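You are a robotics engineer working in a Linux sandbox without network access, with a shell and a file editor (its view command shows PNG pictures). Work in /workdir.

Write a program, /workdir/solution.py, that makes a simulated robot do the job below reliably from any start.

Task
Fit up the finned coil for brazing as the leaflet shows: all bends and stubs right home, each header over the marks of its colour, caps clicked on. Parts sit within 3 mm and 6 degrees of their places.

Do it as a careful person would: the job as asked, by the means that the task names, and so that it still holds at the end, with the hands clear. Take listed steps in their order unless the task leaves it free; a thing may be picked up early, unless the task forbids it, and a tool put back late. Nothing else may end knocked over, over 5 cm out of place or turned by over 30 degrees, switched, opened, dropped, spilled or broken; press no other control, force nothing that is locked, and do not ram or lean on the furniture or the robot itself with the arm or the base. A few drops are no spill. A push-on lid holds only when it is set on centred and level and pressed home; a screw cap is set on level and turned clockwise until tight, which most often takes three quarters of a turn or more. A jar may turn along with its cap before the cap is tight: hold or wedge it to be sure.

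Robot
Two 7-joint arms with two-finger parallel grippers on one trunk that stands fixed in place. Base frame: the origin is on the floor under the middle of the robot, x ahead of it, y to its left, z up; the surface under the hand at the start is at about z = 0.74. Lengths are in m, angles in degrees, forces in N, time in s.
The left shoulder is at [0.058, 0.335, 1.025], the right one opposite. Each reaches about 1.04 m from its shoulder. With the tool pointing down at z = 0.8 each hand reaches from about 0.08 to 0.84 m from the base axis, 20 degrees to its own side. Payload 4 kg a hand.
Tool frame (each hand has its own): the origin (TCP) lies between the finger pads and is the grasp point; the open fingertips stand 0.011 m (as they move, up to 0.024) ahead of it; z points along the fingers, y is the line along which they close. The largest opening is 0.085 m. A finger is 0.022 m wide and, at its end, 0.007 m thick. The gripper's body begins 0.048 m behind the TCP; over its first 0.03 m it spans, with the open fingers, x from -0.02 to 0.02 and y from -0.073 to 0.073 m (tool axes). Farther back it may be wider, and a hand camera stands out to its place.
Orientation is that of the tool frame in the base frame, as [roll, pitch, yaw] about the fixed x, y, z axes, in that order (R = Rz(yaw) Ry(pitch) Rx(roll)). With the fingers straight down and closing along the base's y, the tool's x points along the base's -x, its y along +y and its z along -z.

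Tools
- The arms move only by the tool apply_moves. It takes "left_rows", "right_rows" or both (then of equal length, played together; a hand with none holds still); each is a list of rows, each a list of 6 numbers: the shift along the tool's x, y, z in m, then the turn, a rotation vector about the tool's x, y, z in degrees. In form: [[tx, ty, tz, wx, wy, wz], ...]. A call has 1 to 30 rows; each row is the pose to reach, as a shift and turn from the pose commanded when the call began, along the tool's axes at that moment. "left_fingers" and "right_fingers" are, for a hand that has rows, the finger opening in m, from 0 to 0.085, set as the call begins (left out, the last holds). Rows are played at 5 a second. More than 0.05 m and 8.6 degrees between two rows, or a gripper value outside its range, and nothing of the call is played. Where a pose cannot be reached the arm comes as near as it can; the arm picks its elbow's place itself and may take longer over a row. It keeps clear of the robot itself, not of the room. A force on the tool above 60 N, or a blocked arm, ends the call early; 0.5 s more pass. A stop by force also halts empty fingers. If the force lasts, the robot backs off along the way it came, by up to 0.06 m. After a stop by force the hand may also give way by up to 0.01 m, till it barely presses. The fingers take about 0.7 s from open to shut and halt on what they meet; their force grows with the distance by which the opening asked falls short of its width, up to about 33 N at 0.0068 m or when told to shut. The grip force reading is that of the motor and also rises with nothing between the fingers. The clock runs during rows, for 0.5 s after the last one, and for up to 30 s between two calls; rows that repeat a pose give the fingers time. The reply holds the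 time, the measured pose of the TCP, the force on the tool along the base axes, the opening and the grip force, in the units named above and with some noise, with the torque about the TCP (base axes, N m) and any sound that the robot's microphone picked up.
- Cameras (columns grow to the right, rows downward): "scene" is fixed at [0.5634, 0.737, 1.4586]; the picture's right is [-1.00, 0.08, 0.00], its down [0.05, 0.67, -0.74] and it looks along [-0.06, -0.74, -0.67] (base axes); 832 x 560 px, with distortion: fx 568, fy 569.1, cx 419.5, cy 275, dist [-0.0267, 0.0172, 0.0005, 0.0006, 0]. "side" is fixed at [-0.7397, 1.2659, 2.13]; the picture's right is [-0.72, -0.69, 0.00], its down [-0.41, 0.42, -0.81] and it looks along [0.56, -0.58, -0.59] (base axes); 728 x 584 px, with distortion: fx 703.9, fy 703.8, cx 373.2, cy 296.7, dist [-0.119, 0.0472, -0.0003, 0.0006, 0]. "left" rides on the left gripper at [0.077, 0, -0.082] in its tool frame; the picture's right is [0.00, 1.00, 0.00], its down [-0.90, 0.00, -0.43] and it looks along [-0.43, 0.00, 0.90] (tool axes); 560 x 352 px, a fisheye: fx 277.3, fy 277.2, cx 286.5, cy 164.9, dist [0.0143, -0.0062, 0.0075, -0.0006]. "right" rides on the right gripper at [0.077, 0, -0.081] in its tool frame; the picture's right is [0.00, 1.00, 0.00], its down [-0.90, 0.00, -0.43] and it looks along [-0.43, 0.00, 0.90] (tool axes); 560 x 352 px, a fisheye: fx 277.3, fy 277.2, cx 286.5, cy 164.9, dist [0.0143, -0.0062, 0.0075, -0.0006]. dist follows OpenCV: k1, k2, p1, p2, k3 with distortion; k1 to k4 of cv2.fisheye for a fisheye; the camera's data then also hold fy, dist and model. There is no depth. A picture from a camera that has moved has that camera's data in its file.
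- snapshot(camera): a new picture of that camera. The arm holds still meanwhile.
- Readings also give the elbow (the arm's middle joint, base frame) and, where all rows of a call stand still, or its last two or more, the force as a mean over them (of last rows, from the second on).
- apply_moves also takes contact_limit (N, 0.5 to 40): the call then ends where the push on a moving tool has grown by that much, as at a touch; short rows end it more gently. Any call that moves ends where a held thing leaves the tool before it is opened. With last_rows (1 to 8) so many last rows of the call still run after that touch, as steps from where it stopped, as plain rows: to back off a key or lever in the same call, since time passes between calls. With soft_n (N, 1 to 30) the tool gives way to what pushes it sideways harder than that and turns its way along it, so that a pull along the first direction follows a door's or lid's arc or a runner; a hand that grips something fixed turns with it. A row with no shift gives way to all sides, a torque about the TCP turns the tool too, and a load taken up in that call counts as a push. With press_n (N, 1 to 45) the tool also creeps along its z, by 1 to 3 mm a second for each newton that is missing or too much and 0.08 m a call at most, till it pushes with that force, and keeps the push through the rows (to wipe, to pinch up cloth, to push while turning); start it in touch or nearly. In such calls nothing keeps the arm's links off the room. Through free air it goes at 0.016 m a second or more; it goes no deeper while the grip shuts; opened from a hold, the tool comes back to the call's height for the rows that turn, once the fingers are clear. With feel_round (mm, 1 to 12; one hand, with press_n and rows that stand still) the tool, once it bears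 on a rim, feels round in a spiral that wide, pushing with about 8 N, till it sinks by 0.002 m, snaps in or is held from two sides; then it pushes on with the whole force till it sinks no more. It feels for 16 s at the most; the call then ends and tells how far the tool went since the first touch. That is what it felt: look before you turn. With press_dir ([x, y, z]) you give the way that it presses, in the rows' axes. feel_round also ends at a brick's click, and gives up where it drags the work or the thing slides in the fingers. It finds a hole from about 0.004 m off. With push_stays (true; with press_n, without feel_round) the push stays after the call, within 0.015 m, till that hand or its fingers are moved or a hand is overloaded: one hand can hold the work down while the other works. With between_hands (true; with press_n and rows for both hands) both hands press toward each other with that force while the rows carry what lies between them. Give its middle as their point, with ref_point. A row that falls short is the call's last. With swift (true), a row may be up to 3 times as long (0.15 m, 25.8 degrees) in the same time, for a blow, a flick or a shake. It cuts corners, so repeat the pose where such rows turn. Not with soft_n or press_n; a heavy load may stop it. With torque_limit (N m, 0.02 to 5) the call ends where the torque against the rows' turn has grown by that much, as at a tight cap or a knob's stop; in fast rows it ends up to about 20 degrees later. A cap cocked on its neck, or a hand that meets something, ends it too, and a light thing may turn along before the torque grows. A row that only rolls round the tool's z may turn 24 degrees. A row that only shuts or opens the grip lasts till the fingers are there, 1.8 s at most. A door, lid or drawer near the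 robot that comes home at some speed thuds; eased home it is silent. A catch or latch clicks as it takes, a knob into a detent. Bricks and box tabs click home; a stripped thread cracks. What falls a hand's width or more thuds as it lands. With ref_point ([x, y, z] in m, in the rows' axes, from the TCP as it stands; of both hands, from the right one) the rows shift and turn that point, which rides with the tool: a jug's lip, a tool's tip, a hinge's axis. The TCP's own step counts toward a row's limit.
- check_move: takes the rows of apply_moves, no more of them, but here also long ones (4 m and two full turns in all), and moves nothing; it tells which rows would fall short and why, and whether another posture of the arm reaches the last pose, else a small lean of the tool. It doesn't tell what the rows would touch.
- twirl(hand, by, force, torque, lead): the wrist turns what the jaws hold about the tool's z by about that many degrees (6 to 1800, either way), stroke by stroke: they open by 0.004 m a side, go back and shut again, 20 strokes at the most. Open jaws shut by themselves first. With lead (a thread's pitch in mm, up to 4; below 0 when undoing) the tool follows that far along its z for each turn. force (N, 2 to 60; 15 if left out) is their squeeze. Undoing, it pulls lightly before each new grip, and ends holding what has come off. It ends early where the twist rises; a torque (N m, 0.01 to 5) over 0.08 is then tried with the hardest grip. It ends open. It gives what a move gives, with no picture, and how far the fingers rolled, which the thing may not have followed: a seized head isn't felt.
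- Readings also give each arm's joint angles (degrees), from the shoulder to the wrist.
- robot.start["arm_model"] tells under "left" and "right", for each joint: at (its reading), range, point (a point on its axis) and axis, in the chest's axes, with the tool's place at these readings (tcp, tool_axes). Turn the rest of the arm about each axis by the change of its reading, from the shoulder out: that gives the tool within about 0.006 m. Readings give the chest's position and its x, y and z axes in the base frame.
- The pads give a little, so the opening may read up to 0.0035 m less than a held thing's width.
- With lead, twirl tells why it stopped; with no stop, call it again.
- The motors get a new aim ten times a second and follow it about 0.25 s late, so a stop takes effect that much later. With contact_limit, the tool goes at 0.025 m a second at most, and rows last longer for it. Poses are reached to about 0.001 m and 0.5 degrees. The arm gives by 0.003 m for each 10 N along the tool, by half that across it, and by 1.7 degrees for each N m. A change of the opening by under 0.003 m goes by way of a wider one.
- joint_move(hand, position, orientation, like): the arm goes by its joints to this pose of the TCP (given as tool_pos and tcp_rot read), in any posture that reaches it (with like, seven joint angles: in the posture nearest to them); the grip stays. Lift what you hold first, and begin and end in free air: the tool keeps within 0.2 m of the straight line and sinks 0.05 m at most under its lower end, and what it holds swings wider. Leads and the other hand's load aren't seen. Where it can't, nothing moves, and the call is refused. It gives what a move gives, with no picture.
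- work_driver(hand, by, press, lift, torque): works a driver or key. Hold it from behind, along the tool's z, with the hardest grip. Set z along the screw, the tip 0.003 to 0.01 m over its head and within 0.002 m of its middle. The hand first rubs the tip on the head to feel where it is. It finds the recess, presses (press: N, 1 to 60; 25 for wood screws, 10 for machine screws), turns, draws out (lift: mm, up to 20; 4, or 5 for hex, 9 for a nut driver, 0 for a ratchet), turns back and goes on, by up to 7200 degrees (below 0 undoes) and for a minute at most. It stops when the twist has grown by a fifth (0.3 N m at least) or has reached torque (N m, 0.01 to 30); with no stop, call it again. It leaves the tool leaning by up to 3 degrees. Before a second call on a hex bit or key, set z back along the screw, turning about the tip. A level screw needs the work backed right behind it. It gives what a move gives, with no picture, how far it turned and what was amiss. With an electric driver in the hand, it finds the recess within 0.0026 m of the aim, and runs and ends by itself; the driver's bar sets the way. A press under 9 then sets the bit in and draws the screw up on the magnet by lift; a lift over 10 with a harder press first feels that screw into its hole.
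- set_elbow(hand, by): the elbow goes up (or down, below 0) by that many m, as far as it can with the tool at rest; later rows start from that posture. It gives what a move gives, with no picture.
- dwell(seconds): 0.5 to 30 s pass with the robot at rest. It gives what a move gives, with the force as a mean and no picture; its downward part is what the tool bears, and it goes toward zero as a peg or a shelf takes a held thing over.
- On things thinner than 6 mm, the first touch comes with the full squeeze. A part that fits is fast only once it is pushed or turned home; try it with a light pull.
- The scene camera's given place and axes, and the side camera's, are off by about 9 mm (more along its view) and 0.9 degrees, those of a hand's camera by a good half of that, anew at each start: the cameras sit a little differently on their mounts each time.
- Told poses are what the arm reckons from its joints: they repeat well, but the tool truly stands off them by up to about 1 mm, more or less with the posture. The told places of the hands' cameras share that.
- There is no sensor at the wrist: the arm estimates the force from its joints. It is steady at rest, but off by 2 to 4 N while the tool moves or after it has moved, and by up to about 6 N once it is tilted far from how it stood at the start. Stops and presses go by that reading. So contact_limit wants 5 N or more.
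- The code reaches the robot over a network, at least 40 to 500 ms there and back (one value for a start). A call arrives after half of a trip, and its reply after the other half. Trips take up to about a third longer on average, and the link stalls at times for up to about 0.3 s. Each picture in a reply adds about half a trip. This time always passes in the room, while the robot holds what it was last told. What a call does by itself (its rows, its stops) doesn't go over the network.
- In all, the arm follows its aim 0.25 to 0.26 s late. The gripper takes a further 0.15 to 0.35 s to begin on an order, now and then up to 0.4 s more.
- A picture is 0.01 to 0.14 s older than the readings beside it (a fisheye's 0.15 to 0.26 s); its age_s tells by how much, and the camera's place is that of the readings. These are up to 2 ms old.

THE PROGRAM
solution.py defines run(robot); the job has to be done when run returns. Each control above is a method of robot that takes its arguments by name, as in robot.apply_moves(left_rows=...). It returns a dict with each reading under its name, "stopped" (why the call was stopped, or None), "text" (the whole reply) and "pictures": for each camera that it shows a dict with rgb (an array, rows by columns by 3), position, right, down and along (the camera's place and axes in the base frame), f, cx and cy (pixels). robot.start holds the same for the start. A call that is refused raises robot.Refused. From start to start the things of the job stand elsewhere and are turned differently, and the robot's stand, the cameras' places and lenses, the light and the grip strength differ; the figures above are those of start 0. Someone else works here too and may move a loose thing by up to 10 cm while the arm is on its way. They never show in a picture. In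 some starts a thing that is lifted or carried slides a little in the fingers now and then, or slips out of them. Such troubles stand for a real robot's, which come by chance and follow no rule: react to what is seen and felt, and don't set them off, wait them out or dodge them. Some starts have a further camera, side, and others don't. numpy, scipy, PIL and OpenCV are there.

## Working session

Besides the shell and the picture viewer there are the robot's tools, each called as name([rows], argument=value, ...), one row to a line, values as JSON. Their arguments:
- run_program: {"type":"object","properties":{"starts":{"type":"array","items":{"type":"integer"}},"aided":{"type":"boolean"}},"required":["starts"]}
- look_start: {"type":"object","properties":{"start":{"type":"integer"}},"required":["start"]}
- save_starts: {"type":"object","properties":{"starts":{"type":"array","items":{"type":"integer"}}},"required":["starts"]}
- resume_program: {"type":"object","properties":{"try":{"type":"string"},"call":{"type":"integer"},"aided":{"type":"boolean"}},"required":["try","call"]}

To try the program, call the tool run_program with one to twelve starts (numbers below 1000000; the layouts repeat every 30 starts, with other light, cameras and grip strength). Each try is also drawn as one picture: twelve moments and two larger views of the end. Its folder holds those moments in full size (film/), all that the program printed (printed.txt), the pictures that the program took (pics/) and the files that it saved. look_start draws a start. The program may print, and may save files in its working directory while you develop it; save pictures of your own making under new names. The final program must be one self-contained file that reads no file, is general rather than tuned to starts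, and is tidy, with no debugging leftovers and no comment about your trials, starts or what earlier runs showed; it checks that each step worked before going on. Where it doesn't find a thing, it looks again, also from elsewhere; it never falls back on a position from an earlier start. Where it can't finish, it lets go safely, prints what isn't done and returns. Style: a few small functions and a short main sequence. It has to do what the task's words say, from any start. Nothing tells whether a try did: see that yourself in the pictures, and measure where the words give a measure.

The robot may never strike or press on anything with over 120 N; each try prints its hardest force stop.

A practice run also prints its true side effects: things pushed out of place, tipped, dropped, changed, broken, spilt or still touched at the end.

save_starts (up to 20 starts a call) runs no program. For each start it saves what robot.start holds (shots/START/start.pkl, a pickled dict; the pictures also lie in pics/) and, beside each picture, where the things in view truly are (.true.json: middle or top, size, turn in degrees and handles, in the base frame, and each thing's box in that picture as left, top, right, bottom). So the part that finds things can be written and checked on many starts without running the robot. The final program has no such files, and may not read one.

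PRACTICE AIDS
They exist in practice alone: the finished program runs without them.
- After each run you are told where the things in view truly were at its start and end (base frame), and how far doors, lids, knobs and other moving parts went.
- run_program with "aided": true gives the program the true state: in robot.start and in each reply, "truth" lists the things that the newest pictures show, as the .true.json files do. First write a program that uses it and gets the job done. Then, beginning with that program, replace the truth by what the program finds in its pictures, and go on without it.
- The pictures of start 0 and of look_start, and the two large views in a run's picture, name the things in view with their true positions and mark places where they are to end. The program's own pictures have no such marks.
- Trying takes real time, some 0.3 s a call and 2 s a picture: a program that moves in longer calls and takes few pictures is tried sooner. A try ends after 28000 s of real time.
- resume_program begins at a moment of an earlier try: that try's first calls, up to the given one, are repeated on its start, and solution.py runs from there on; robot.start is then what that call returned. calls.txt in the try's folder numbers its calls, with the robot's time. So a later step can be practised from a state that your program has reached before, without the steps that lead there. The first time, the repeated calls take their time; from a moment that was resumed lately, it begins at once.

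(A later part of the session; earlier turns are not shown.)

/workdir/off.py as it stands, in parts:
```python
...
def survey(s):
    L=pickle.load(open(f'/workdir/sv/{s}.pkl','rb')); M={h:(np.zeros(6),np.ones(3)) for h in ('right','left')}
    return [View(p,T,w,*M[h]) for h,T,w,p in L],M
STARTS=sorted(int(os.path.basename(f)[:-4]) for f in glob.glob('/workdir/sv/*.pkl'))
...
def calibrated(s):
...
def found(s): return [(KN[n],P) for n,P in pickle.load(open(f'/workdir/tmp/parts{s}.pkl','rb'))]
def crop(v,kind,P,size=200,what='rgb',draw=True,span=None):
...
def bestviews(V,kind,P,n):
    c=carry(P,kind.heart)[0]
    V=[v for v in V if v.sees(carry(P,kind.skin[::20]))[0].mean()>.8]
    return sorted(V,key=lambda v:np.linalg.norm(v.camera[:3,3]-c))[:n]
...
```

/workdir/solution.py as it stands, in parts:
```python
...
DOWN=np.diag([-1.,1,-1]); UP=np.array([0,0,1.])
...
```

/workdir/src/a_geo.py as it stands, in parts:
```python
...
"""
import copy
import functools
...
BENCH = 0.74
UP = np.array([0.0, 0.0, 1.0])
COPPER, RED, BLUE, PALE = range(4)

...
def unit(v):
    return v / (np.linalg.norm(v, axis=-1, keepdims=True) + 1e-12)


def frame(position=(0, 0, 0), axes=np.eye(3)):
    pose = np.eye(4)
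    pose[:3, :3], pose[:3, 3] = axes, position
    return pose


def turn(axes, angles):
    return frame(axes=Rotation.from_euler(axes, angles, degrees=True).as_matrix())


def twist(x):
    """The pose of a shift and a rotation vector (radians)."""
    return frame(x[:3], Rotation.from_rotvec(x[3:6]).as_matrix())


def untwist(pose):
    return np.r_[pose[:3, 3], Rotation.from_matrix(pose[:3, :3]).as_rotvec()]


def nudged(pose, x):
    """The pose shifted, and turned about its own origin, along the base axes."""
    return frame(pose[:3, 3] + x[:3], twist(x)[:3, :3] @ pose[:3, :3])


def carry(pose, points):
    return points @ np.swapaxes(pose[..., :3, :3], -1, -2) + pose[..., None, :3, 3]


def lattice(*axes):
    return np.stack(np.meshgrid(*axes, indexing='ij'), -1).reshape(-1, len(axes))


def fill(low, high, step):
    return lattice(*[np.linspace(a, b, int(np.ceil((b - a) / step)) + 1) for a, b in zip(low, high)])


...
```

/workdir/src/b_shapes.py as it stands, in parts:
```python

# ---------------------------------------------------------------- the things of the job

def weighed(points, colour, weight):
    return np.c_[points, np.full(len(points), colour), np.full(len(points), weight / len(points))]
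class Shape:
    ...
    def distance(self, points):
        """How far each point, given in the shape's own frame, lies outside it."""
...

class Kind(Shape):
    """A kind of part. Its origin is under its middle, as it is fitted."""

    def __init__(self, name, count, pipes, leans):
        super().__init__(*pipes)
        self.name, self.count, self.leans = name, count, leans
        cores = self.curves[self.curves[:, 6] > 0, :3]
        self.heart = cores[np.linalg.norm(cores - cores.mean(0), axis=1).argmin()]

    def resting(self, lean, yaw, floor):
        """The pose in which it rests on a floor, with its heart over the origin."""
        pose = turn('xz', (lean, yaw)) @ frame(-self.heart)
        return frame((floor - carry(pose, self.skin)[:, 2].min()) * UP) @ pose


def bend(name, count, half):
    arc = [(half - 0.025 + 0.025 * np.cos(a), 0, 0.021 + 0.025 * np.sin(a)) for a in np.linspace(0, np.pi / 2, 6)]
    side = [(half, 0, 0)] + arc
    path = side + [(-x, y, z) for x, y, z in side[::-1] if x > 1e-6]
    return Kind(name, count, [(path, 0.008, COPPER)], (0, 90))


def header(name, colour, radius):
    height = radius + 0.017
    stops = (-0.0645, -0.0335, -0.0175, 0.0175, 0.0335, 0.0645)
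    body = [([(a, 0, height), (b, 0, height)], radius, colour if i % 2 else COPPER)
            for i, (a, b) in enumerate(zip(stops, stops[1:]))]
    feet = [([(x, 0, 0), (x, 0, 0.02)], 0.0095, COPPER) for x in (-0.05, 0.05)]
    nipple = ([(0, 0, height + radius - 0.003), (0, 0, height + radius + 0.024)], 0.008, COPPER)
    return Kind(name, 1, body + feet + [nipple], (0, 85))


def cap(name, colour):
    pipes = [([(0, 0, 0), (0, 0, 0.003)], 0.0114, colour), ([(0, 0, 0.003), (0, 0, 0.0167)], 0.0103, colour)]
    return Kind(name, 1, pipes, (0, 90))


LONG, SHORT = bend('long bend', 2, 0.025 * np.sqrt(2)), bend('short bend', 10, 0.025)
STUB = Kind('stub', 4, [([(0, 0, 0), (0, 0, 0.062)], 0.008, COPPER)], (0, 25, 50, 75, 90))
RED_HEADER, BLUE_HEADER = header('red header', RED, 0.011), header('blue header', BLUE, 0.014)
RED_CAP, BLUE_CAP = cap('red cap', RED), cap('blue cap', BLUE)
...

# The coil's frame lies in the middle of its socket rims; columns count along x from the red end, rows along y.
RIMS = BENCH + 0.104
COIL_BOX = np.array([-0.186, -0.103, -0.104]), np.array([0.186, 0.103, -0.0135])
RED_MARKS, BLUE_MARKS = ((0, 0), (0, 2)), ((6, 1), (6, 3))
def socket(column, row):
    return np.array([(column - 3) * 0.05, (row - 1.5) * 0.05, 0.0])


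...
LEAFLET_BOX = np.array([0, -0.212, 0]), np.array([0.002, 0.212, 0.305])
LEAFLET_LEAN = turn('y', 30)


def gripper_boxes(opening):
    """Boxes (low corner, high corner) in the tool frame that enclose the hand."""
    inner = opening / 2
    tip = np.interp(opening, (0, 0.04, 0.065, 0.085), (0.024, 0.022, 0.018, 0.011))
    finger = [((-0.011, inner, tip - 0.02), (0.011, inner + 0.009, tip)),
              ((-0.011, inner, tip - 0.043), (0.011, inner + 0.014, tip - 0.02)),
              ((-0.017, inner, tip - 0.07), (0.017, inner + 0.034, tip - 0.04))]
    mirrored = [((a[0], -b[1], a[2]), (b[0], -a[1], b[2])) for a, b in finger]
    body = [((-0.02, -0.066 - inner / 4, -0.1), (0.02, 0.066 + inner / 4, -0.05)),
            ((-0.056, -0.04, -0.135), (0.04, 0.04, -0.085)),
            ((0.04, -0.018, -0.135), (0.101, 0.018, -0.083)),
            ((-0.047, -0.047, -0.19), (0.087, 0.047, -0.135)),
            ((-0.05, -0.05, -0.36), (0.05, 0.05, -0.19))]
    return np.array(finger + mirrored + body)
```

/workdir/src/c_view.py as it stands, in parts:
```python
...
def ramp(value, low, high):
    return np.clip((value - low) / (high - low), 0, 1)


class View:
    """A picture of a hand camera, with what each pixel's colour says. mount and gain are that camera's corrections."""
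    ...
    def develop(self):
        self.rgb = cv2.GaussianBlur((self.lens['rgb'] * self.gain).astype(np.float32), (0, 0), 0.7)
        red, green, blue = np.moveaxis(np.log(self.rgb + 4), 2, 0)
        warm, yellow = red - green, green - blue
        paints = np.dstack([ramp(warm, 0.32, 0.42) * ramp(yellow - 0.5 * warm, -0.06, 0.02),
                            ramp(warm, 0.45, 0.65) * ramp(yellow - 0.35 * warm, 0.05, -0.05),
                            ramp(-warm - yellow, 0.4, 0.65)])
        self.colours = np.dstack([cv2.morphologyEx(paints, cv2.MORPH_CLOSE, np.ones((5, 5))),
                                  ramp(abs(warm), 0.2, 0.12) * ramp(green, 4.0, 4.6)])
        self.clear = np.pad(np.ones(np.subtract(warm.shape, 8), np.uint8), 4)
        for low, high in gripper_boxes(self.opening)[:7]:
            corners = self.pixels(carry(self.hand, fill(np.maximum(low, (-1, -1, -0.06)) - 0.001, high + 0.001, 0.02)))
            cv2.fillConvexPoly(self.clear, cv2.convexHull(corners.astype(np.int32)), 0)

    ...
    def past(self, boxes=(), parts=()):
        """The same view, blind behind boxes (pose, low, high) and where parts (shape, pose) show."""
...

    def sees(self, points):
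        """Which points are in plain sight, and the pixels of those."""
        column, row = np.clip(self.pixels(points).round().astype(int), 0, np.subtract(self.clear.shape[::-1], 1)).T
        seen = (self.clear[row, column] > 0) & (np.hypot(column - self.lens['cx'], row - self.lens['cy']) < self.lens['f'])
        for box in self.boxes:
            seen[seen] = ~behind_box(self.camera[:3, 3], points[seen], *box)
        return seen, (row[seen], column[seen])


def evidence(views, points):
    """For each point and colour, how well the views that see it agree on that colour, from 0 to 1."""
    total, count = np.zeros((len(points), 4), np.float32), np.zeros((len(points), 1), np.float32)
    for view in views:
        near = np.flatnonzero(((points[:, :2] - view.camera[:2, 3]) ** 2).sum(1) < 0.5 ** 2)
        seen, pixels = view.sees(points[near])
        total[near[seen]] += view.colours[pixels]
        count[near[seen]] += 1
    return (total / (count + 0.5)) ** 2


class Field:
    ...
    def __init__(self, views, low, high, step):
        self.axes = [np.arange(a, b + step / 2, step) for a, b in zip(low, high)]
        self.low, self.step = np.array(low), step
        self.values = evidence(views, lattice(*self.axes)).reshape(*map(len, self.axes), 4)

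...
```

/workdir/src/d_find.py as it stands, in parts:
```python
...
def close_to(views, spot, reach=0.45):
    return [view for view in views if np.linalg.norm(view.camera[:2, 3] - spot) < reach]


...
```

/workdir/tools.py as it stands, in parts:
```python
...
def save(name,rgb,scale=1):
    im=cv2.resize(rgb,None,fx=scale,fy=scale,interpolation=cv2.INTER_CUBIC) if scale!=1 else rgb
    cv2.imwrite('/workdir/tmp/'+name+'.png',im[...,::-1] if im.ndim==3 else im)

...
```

View /workdir/tmp/a.png

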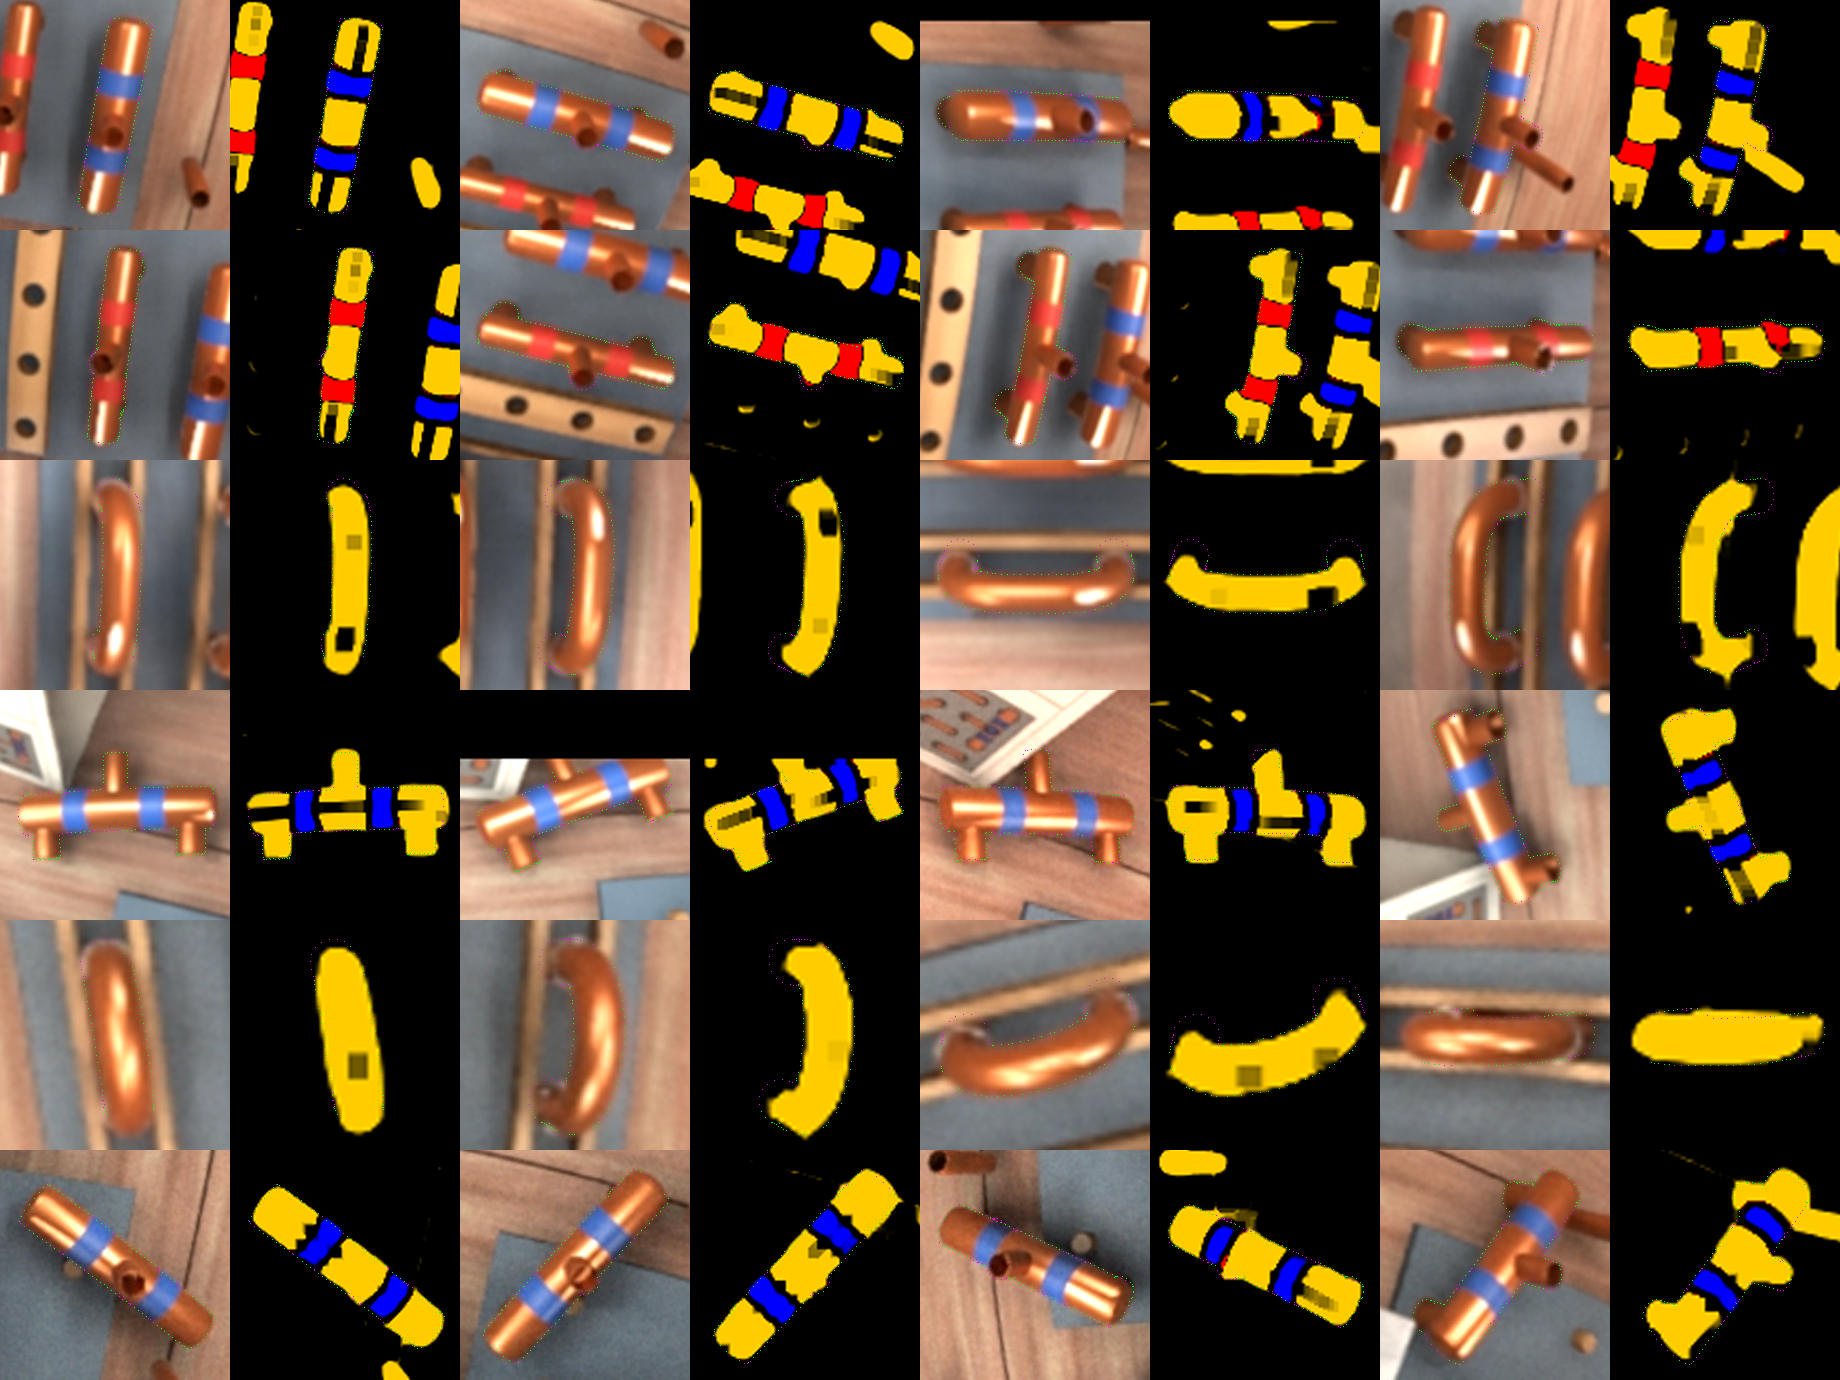

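```bash
cd /workdir
cat > c8.py <<'EOF'
from off import *
V,T,Lf=calibrated(0); v0=V[0]; rel=np.linalg.inv(v0.hand)@v0.told; DOWN=turn('y',180)
P=fill((.2,-.6,.77),(.84,.6,.77),.03)
SC=[[(frame((x,y,RIMS))@turn('z',-90),*COIL_BOX),(frame((x+.24,y+.05,BENCH))@LEAFLET_LEAN,*LEAFLET_BOX)] for x,y in ((.42,.09),(.52,0),(.65,.15),(.6,-.02))]
free=np.array([(abs(P[:,0]-s[0][0][0,3])>.125)|(abs(P[:,1]-s[0][0][1,3])>.21) for s in SC])&np.array([(P[:,0]<s[1][0][0,3]-.02)|(abs(P[:,1]-s[1][0][1,3])>.24) for s in SC])
def info(x,y,w):
    I=np.zeros((len(SC),len(P),3,3))
    for sg in (1,-1):
        v=copy.copy(v0); v.mount=np.zeros(6); v.told=frame((x,y*sg,1.05))@turn('z',w*sg)@DOWN@rel
        d=P-v.told[:3,3]; r=np.linalg.norm(d,axis=1); u=unit(d); M=(np.eye(3)-u[:,:,None]*u[:,None])*(.4/r[:,None,None])**2
        for i,s in enumerate(SC): I[i]+=M*(v.past(s).sees(P)[0]&(np.hypot(d[:,0],d[:,1])<.45))[:,None,None]
    return I
C=[]
for x in np.arange(.2,.71,.05):
    for y in np.arange(-.3,.11,.1):
        if np.hypot(x-.058,y+.335)>.62: continue
        az=np.degrees(np.arctan2(y+.335,x-.058))
        for w in range(-300,1,30):
            if 45<az-w<300: C.append((round(x,2),round(y,2),w))
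I=np.array([info(*c) for c in C])
def val(S): return np.linalg.eigvalsh(S)[...,0]
def cost(S): return (1/(val(S)+.15)*free).sum()/free.sum()
old=[(0.30,-0.06,-45),(0.50,-0.06,-10),(0.55,0.02,-90),(0.32,-0.30,-90),(0.62,-0.30,-80),(0.65,-0.26,-165),(0.56,-0.02,-190),(0.48,-0.22,-270),(0.42,-0.30,-180)]
S0=sum(info(*c) for c in old); print('old',cost(S0),np.percentile(val(S0)[free],[1,5,50]))
ims=[]
def show(S): ims.append(np.hstack([cv2.resize((np.clip(val(S)[i]/2,0,1)*255*free[i]).reshape(23,41)[::-1,::-1].astype(np.uint8),None,fx=8,fy=8,interpolation=0) for i in range(4)]))
show(S0)
for N in (9,11):
    sel=[]
    for it in range(N+N):
        if len(sel)==N: sel.pop(0)
        S=I[sel].sum(0); sel.append(int(np.argmin([cost(S+i) for i in I])))
    S=I[sel].sum(0); print(N,cost(S),np.percentile(val(S)[free],[1,5,50]),[tuple(map(float,C[i])) for i in sel]); show(S)
save('a',np.vstack(ims))
EOF
time python3 c8.py
```

```text
old 2.515630747339701 [0.    0.015 0.405]
9 1.5670652876366635 [0.    0.084 0.767] [(0.65, -0.2, -150.0), (0.2, -0.2, -30.0), (0.45, -0.3, -120.0), (0.65, -0.3, -180.0), (0.45, -0.3, -270.0), (0.2, -0.3, -60.0), (0.55, 0.0, -210.0), (0.65, -0.3, -210.0), (0.45, -0.3, -60.0)]
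11 1.3487697821393718 [0.    0.087 0.966] [(0.2, -0.2, -30.0), (0.65, -0.3, -180.0), (0.45, -0.3, -270.0), (0.35, -0.3, -60.0), (0.6, -0.3, -240.0), (0.2, -0.3, -60.0), (0.6, -0.1, -120.0), (0.65, -0.3, -210.0), (0.45, -0.3, -60.0), (0.65, -0.2, -150.0), (0.45, -0.3, -120.0)]
real	0m29.207s
user	0m29.030s
sys	0m0.220s
```

View /workdir/tmp/a.png

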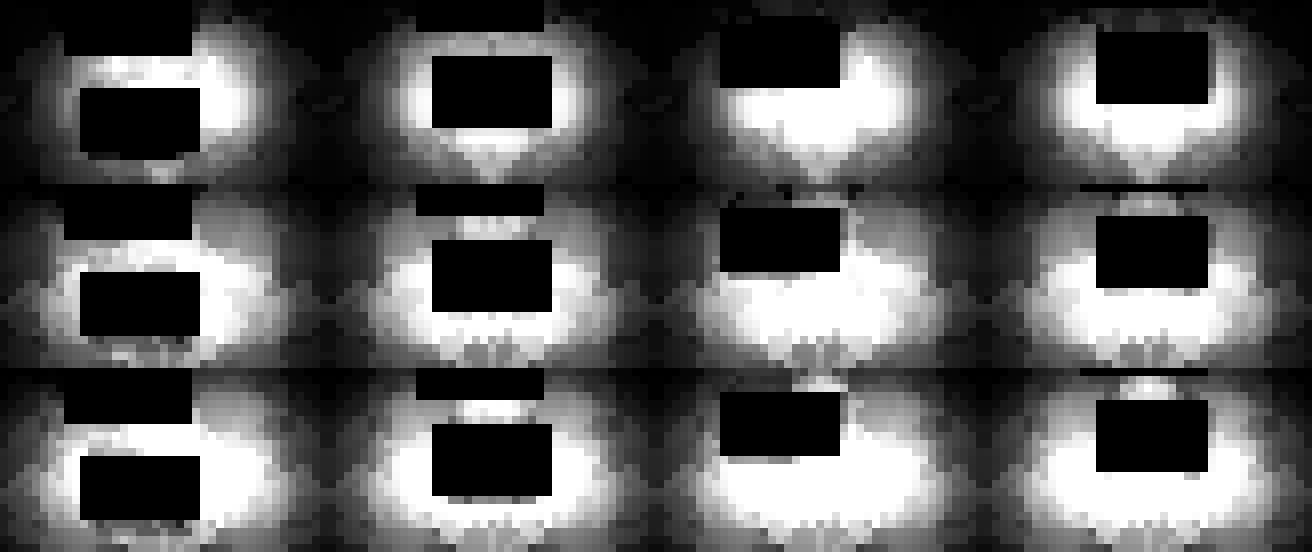

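```bash
cd /workdir && cat > c9.py <<'EOF'
from off import *
V,T,Lf=calibrated(29); V=[v.past([(T,*COIL_BOX),(Lf,*LEAFLET_BOX)]) for v in V]
rows=[]; row=[]
for z in (.749,.755,.761,.767,.773,.779):
    xs=np.arange(.42,.78,.001); ys=np.arange(-.33,-.05,.001); P=lattice(xs,ys,[z]); S=np.zeros((len(P),3)); N=np.zeros(len(P))
    for v in close_to(V,(.6,-.2),.3):
        ok,px=v.sees(P); S[ok]+=v.rgb[px]; N[ok]+=1
    im=np.clip(S/np.maximum(N,1)[:,None]*1.2,0,255).reshape(len(xs),len(ys),3)[::-1,::-1].astype(np.uint8).copy(); cv2.putText(im,str(z),(5,15),0,.5,(255,255,255)); row.append(im)
rows.append(np.hstack(row))
row=[]
for s in STARTS:
    V,T,Lf=calibrated(s); k,P=[f for f in found(s) if f[0] is RED_CAP][0]
    if s in (1,6,9,12,0,10): row.append(np.hstack([crop(v,k,P,280,draw=False,span=7) for v in (bestviews(V,k,P,6)*2)[:6]])[70:210])
save('a',np.vstack(rows+row))
EOF
python3 c9.py
```

```text
(no output)
```

View /workdir/tmp/a.png

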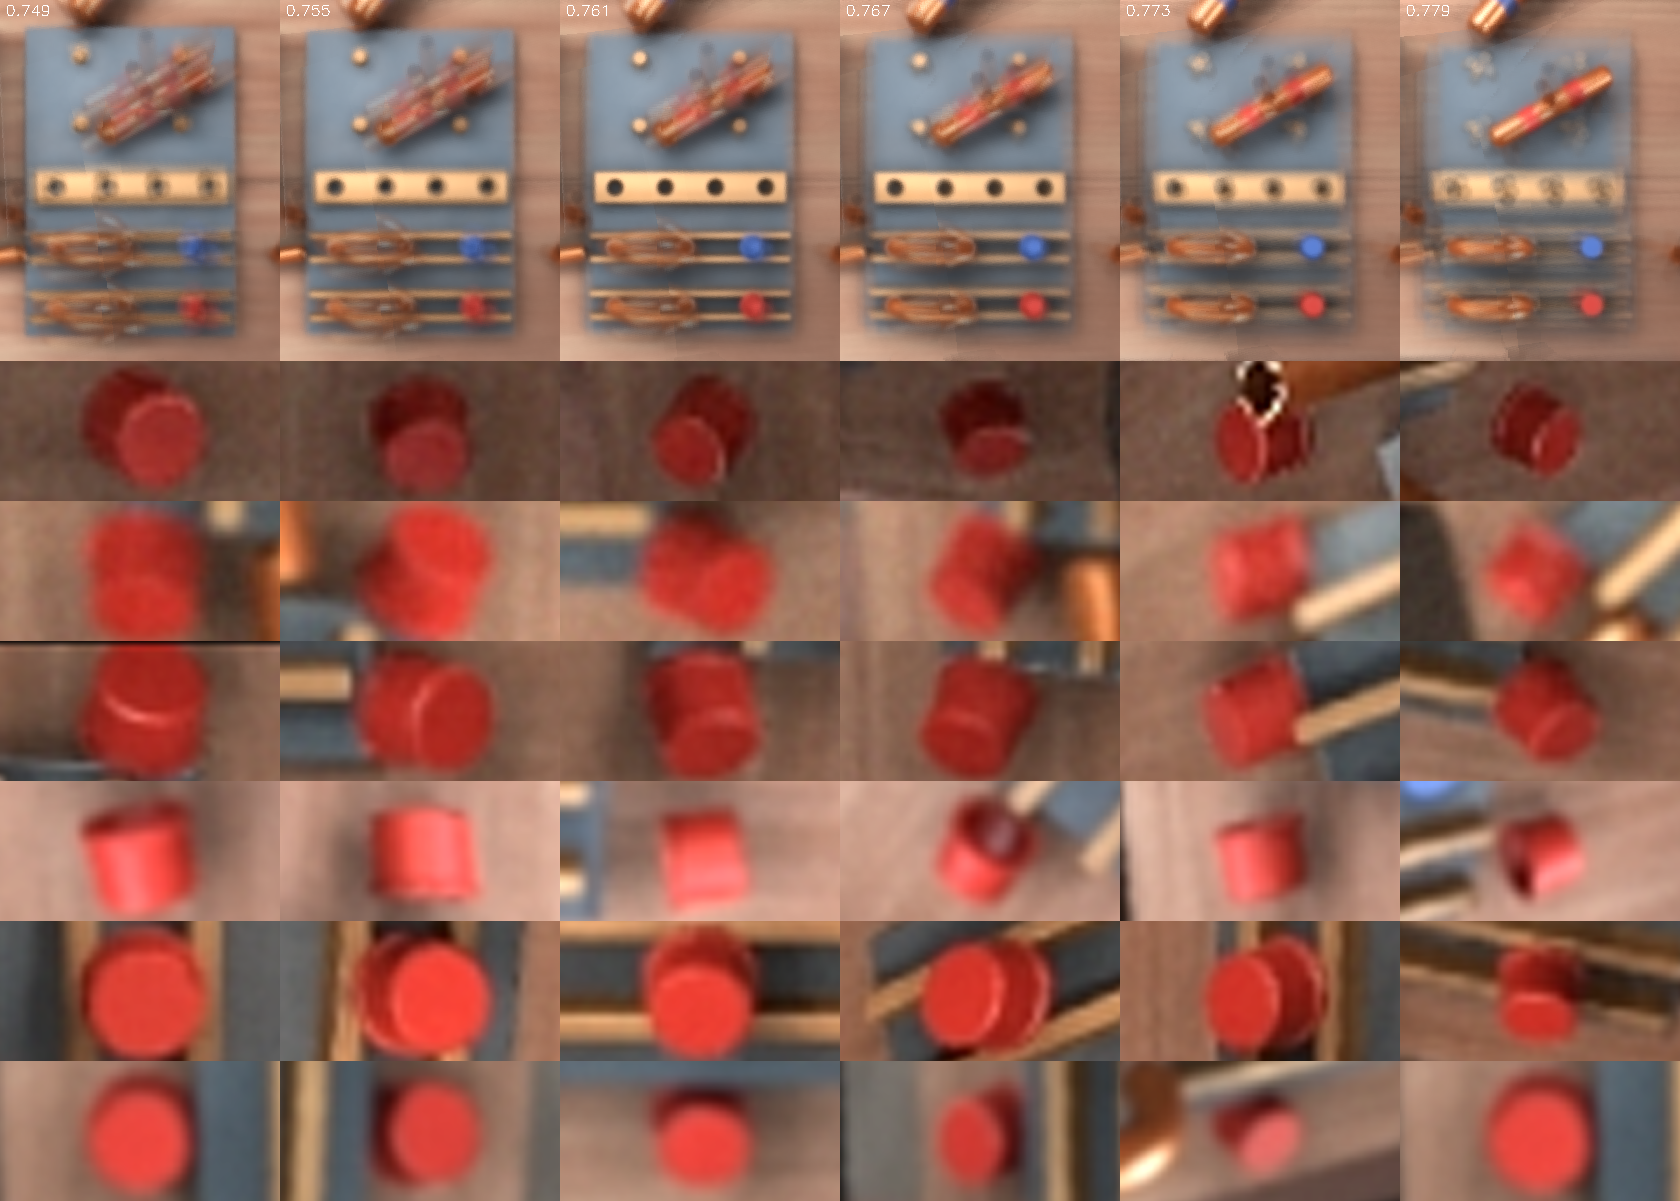

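```bash
cd /workdir
python3 - <<'EOF'
s=open('/workdir/src/b_shapes.py').read()
a=s.index("class Kind"); b=s.index("# The coil's frame")
s=s[:a]+'''class Kind(Shape):
    """A kind of part. Its origin is under its middle, as it is fitted; rise is that origin's height over the socket rims.

    grasps are (tool pose in the part's frame, width, cost), twins the turns that leave it looking the same,
    and leans the angles about its x at which it may rest.
    """

    def __init__(self, name, pipes, rise, grasps, twins, leans):
        super().__init__(*pipes)
        self.name, self.rise, self.twins, self.leans = name, rise, np.array(twins), leans
        self.round = len(twins) > 2
        cores = self.curves[self.curves[:, 6] > 0, :3]
        self.heart = cores[np.linalg.norm(cores - cores.mean(0), axis=1).argmin()]
        grasps = [g for g in grasps if self.distance(carry(g[0], gripper_points(g[1] + GAP))).min() > 0.002]
        self.grasps, self.widths, self.costs = map(np.array, zip(*grasps))

    def resting(self, lean, yaw, floor):
        """The pose in which it rests on a floor, with its heart over the origin."""
        pose = turn('xz', (lean, yaw)) @ frame(-self.heart)
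        return frame((floor - carry(pose, self.skin)[:, 2].min()) * UP) @ pose


def pinches(point, closing, width, depths, leans=range(-45, 46, 15), cost=0.0):
    """Grasps from above a point of a part, closing along its x or y. The fingertips go a depth past the point."""
    return [(frame(point) @ turn('yz', (lean, 90 * (closing == 'x'))) @ DOWN @ frame((depth - FINGERTIP) * UP),
             width, cost + (lean / 30) ** 2 + 1.5 * i) for lean in leans for i, depth in enumerate(depths)]


HALF_TURNS = [turn('z', 0), turn('z', 180)]
SPINS = [turn('z', angle) for angle in range(0, 360, 15)]


def bend(name, half):
    arc = [(half - 0.025 + 0.025 * np.cos(a), 0, 0.021 + 0.025 * np.sin(a)) for a in np.linspace(0, np.pi / 2, 6)]
    side = [(half, 0, 0)] + arc
    path = side + [(-x, y, z) for x, y, z in side[::-1] if x > 1e-6]
    grasps = pinches((0, 0, 0.046), 'y', 0.016, (0.017, 0.011))
    for x in (-half, half):
        grasps += pinches((x, 0, 0.015), 'x', 0.016, (-0.002,), (-45, 45), 3)
    return Kind(name, [(path, 0.008, COPPER)], -SOCKET_DEPTH, grasps, HALF_TURNS, (0, 90))


def stub():
    grasps = pinches((0, 0, 0.052), 'y', 0.016, (0.018, 0.011))
    for height in (0.05, 0.04, 0.03):
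        grasps += pinches((0, 0, height), 'y', 0.016, (-0.002,), (-45, 45), 3)
    twins = SPINS + [spin @ frame(STUB_LENGTH * UP) @ turn('y', 180) for spin in SPINS]
    return Kind('stub', [([(0, 0, 0), STUB_LENGTH * UP], 0.008, COPPER)], -SOCKET_DEPTH, grasps, twins, (0, 25, 50, 75, 90))


def header_and_cap(word, colour, radius):
    axis, top, rise = radius + 0.017, 2 * radius + 0.041, STUB_LENGTH - 2 * SOCKET_DEPTH
    stops = (-0.0645, -0.0335, -0.0175, 0.0175, 0.0335, 0.0645)
    pipes = [([(a, 0, axis), (b, 0, axis)], radius, colour if i % 2 else COPPER) for i, (a, b) in enumerate(zip(stops, stops[1:]))]
    pipes += [([(x, 0, 0), (x, 0, 0.02)], 0.0095, COPPER) for x in (-0.05, 0.05)]
    pipes += [([(0, 0, top - 0.027), (0, 0, top)], 0.008, COPPER)]
    grasps = (pinches((0, 0, axis), 'y', 2 * radius, (0.009,))
              + pinches((0, 0, top - 0.009), 'x', 0.016, (0.003, -0.002), (-90, -45, -30, 30, 45, 90), 3))
    header = Kind(f'{word} header', pipes, rise, grasps, HALF_TURNS, (0, 85, 99))
    pipes = [([(0, 0, 0), (0, 0, 0.003)], 0.0114, colour), ([(0, 0, 0.003), (0, 0, 0.0167)], 0.0103, colour)]
    grasps = (pinches((0, 0, 0.008), 'y', 0.022, (0.007, 0.004, 0.001, -0.002))
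              + pinches((0, 0, 0.008), 'y', 0.022, (0.001, -0.002), (-135, 135), 3))
    return header, Kind(f'{word} cap', pipes, rise + top - SOCKET_DEPTH, grasps, SPINS, (0, 90))


LONG, SHORT, STUB = bend('long bend', 0.025 * np.sqrt(2)), bend('short bend', 0.025), stub()
RED_HEADER, RED_CAP = header_and_cap('red', RED, 0.011)
BLUE_HEADER, BLUE_CAP = header_and_cap('blue', BLUE, 0.014)
KINDS = (RED_HEADER, BLUE_HEADER, LONG, SHORT, STUB, RED_CAP, BLUE_CAP)

'''+s[b:]
a=s.index("def gripper_boxes"); g=s[a:]; s=s[:a]
s=s.replace("# ---------------------------------------------------------------- the things of the job\n\n",'''# ---------------------------------------------------------------- the hand and the things of the job

DOWN = turn('y', 180)
FINGERTIP, GAP = 0.0235, 0.02
SOCKET_DEPTH, STUB_LENGTH = 0.014, 0.062


'''+g+'''

@functools.lru_cache(None)
def gripper_points(opening):
    return np.vstack([fill(low, high, 0.012 if high[2] > -0.04 else 0.022) for low, high in gripper_boxes(opening)])


''')
s=s.replace("LEAFLET_LEAN = turn('y', 30)\n\n\n",'''LEAFLET_LEAN = turn('y', 30)

Part = collections.namedtuple('Part', 'kind pose')


def seat(kind, first, second):
    """A part as it is to end, in the coil's frame, over two sockets."""
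    a, b = socket(*first), socket(*second)
    return Part(kind, frame((a + b) / 2 + kind.rise * UP) @ turn('z', np.degrees(np.arctan2(b[1] - a[1], b[0] - a[0]))))


# The leaflet's steps, in its order.
SEATS = [seat(LONG, (0, 1), (1, 0)), seat(LONG, (3, 1), (4, 2)),
         seat(SHORT, (0, 3), (1, 3)), seat(SHORT, (1, 1), (1, 2)), seat(SHORT, (2, 2), (2, 3)),
         seat(SHORT, (2, 0), (2, 1)), seat(SHORT, (3, 0), (4, 0)),
         seat(SHORT, (3, 2), (3, 3)), seat(SHORT, (4, 3), (5, 3)), seat(SHORT, (5, 2), (6, 2)),
         seat(SHORT, (4, 1), (5, 1)), seat(SHORT, (5, 0), (6, 0)),
         *[seat(STUB, mark, mark) for mark in RED_MARKS + BLUE_MARKS],
         seat(RED_HEADER, *RED_MARKS), seat(BLUE_HEADER, *BLUE_MARKS), seat(RED_CAP, *RED_MARKS), seat(BLUE_CAP, *BLUE_MARKS)]
''')
open('/workdir/src/b_shapes.py','w').write(s)
s=open('/workdir/src/a_geo.py').read()
s=s.replace("import copy","import collections\nimport copy").replace("COPPER, RED, BLUE, PALE = range(4)","COPPER, RED, BLUE, PALE, SLATE = range(5)")
open('/workdir/src/a_geo.py','w').write(s)
s=open('/workdir/src/c_view.py').read()
s=s.replace("ramp(green, 4.0, 4.6)])","ramp(green, 4.0, 4.6), ramp(-warm - yellow, 0.03, 0.13)])").replace("(len(points), 4)","(len(points), 5)").replace("self.axes), 4)","self.axes), 5)").replace("-1, 4)","-1, 5)")
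s=s.replace('''    def sees(self''','''    def in_hand(self):
        """The same view, in the tool's frame."""
        view = copy.copy(self)
        view.told, view.boxes = np.linalg.inv(self.hand) @ self.told, []
        return view

    def sees(self''')
open('/workdir/src/c_view.py','w').write(s)
EOF
cat > src/e_arm.py <<'EOF'


# ---------------------------------------------------------------- moving

class Trouble(Exception):
    """Something isn't as expected; spot is where to look."""

    def __init__(self, message, spot=None):
        super().__init__(message)
        self.spot = spot


class Terrain:
    """How high things stand over each cell of the bench, widened by a small and by a generous margin."""
    LOW, CELL, SHAPE = np.array([0.0, -0.9]), 0.002, (600, 900)

    def __init__(self, ground, solids=()):
        heights = ground.copy()
        for points in solids:
            np.maximum.at(heights, self.cells(points), points[:, 2])
        self.tight, self.loose = (cv2.dilate(heights, cv2.getStructuringElement(cv2.MORPH_ELLIPSE, (n, n))) for n in (5, 13))

    @classmethod
    def cells(cls, points):
        cells = np.clip(((points[..., :2] - cls.LOW) / cls.CELL).round().astype(int), 0, np.subtract(cls.SHAPE, 1))
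        return cells[..., 0], cells[..., 1]

    def clearances(self, poses, points):
        """How far points that ride on each pose stay over things, with the small and with the generous margin."""
        points = carry(poses, points)
        return [(points[..., 2] - heights[self.cells(points)]).min(-1) for heights in (self.tight, self.loose)]


def raised(pose, height):
    return frame(height * UP) @ pose


def to_state(pose):
    """A tool pose as its place, its lean from straight down (a rotation vector) and its heading."""
    _, _, z, w = Rotation.from_matrix((pose @ DOWN)[:3, :3]).as_quat()
    heading = np.degrees(2 * np.arctan2(z, w))
    return np.r_[untwist(pose @ DOWN @ turn('z', -heading)), heading]


def from_state(state):
    return twist(state) @ turn('z', state[6]) @ DOWN


class Arm:
    UPPER, FORE, HAND = 0.4208, 0.3143, 0.31

    def __init__(self, robot, name, side):
        self.robot, self.name, self.side = robot, name, side
        self.shoulder = np.array([0.058, 0.335 * side, 1.025])
        self.rest = from_state([0.27, 0.37 * side, 1.1, 0, 0, 0, 120 * side])
        self.mount, self.gain = np.zeros(6), np.ones(3)
        self.read(robot.start)

    def read(self, reply):
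        self.reply, self.opening = reply, reply[f'{self.name}_grip_width']
        self.pose = frame(reply[f'{self.name}_tool_pos']) @ turn('xyz', reply[f'{self.name}_tcp_rot'])

    def play(self, poses, fingers=None, **options):
        """Goes through the poses, a row each. Returns whether it was stopped on the way."""
        if fingers is not None:
            options[f'{self.name}_fingers'] = float(fingers)
        for first in range(0, len(poses), 20):
            rows = [(untwist(np.linalg.inv(self.pose) @ pose) * np.repeat((1, 180 / np.pi), 3)).tolist() for pose in poses[first:first + 20]]
            self.read(self.robot.apply_moves(**{f'{self.name}_rows': rows}, **options))
            if self.reply['stopped']:
                return True
        return False

    def line(self, start, end, step=0.035):
        way = np.r_[end[:3, 3] - start[:3, 3], untwist(end @ np.linalg.inv(start))[3:]]
        count = int(max(np.linalg.norm(way[:3]) / step, np.linalg.norm(way[3:]) / np.radians(7.5))) + 1
        return [nudged(start, way * (i + 1) / count) for i in range(count)]

    def move(self, pose, step=0.035, **options):
        return self.play(self.line(self.pose, pose, step), **options)

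    def settle(self, pose):
        """Goes to a pose close by as exactly as it can."""
        for _ in range(4):
            if self.move(pose) or (abs(untwist(np.linalg.inv(pose) @ self.pose)) < np.repeat((0.0005, 0.007), 3)).all():
                return

    def grip(self, opening):
        self.play([self.pose], opening)

    def press(self, force, **options):
        self.play([self.pose] * 4, press_n=force, press_dir=(-self.pose[2, :3]).tolist(), **options)

    def look(self):
        return View(self.robot.snapshot(camera=self.name)['pictures'][self.name], self.pose, self.opening, self.mount, self.gain)

    def posture(self, poses):
        """With the elbow up: the stretch from shoulder to wrist, and the wrist's bend, sway and roll."""
        across, closing, along = np.moveaxis(poses[..., :3, :3], -1, 0)
        span = poses[..., :3, 3] - self.HAND * along - self.shoulder
        stretch = np.linalg.norm(span, axis=-1, keepdims=True)
        hinge, ahead = unit(np.cross(UP, span)), (self.UPPER ** 2 - self.FORE ** 2 + stretch ** 2) / (2 * stretch)
        elbow = ahead * unit(span) + np.sqrt(np.maximum(self.UPPER ** 2 - ahead ** 2, 0)) * np.cross(unit(span), hinge)
        forearm = unit(span - elbow)
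        axis = unit(np.cross(forearm, along))
        bend, sway = (np.degrees(np.arccos(np.clip((a * b).sum(-1), -1, 1))) for a, b in ((forearm, along), (axis, hinge)))
        return stretch[..., 0], bend, sway, self.side * np.degrees(np.arctan2(-(axis * across).sum(-1), (axis * closing).sum(-1))) % 360

    def strain(self, poses, turns=155):
        """What it costs the arm to take each pose; infinite where it can't."""
        stretch, bend, sway, roll = self.posture(poses)
        able = (0.27 < stretch) & (stretch < 0.725) & (15 < bend) & (bend < 112) & (sway < 80) & (abs(roll - 180) < turns)
        return np.where(able, 1.5 * ramp(stretch, 0.67, 0.725) + 2 * ramp(abs(roll - 180), 110, 155) + ramp(sway, 30, 80), np.inf)

    def route(self, goal, terrain, points):
        """Poses that lead over everything to the goal, or to as near above it as is safe; None if there are none."""
        start, end = to_state(self.pose), to_state(goal)
        home = np.r_[self.shoulder + (0.36, -0.1 * self.side, 0), 0, 0, 0]
        swing = (end[6] - start[6] + 180) % 360 - 180
        for pull, end[6] in itertools.product((0, 0.2, 0.45, 0.8), start[6] + np.array([swing, swing - np.copysign(360, swing)])):
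            along = np.linspace(0, 1, int((abs(end - start) / (0.03, 0.03, 0.03, 0.1, 0.1, 0.1, 7)).max() + 10 * pull) + 2)[:, None]
            states = start + (end - start) * along
            states[:, :6] += (home - states[:, :6]) * pull * np.sin(np.pi * along)
            need = states[:, 2] + 0.03 - terrain.clearances(np.array([from_state(s) for s in states]), points)[1]
            need = ndimage.maximum_filter1d(need, 3)
            states[:, 2] = np.maximum(states[:, 2], np.minimum(np.maximum.accumulate(need), np.maximum.accumulate(need[::-1])[::-1]))
            poses = np.array([from_state(s) for s in states])
            if np.isfinite(self.strain(poses[2:], 181)).all() and abs(np.diff(self.posture(poses)[3])).max() < 90:
                return [self.pose, poses[0], *poses, poses[-1], goal, goal]
        return None

    def travel(self, goal, terrain, opening=None, load=np.zeros((0, 3))):
        """Lifts, goes over everything and comes down to the goal; load is the skin of what it holds."""
        self.tuck()
        corners = self.route(goal, terrain, np.r_[gripper_points(round(max(self.opening, opening or 0), 3)), load])
        if corners is None:
            raise Trouble(f'the {self.name} arm has no clear way')
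        poses = [pose for pair in zip(corners, corners[1:]) for pose in self.line(*pair, 0.045)]
        if self.play(poses, opening) or np.linalg.norm(self.pose[:3, 3] - goal[:3, 3]) > 0.015:
            raise Trouble(f'the {self.name} arm was held up', self.pose[:2, 3])

    def tuck(self):
        """Brings in an elbow that has swung outwards."""
        outwards = self.side * unit(np.cross(UP, self.pose[:3, 3] - self.HAND * self.pose[:3, 2] - self.shoulder))
        if (self.reply[f'{self.name}_elbow'] - self.shoulder) @ outwards > 0.08:
            self.read(self.robot.set_elbow(hand=self.name, by=0.1))
EOF
```

```text
(no output)
```

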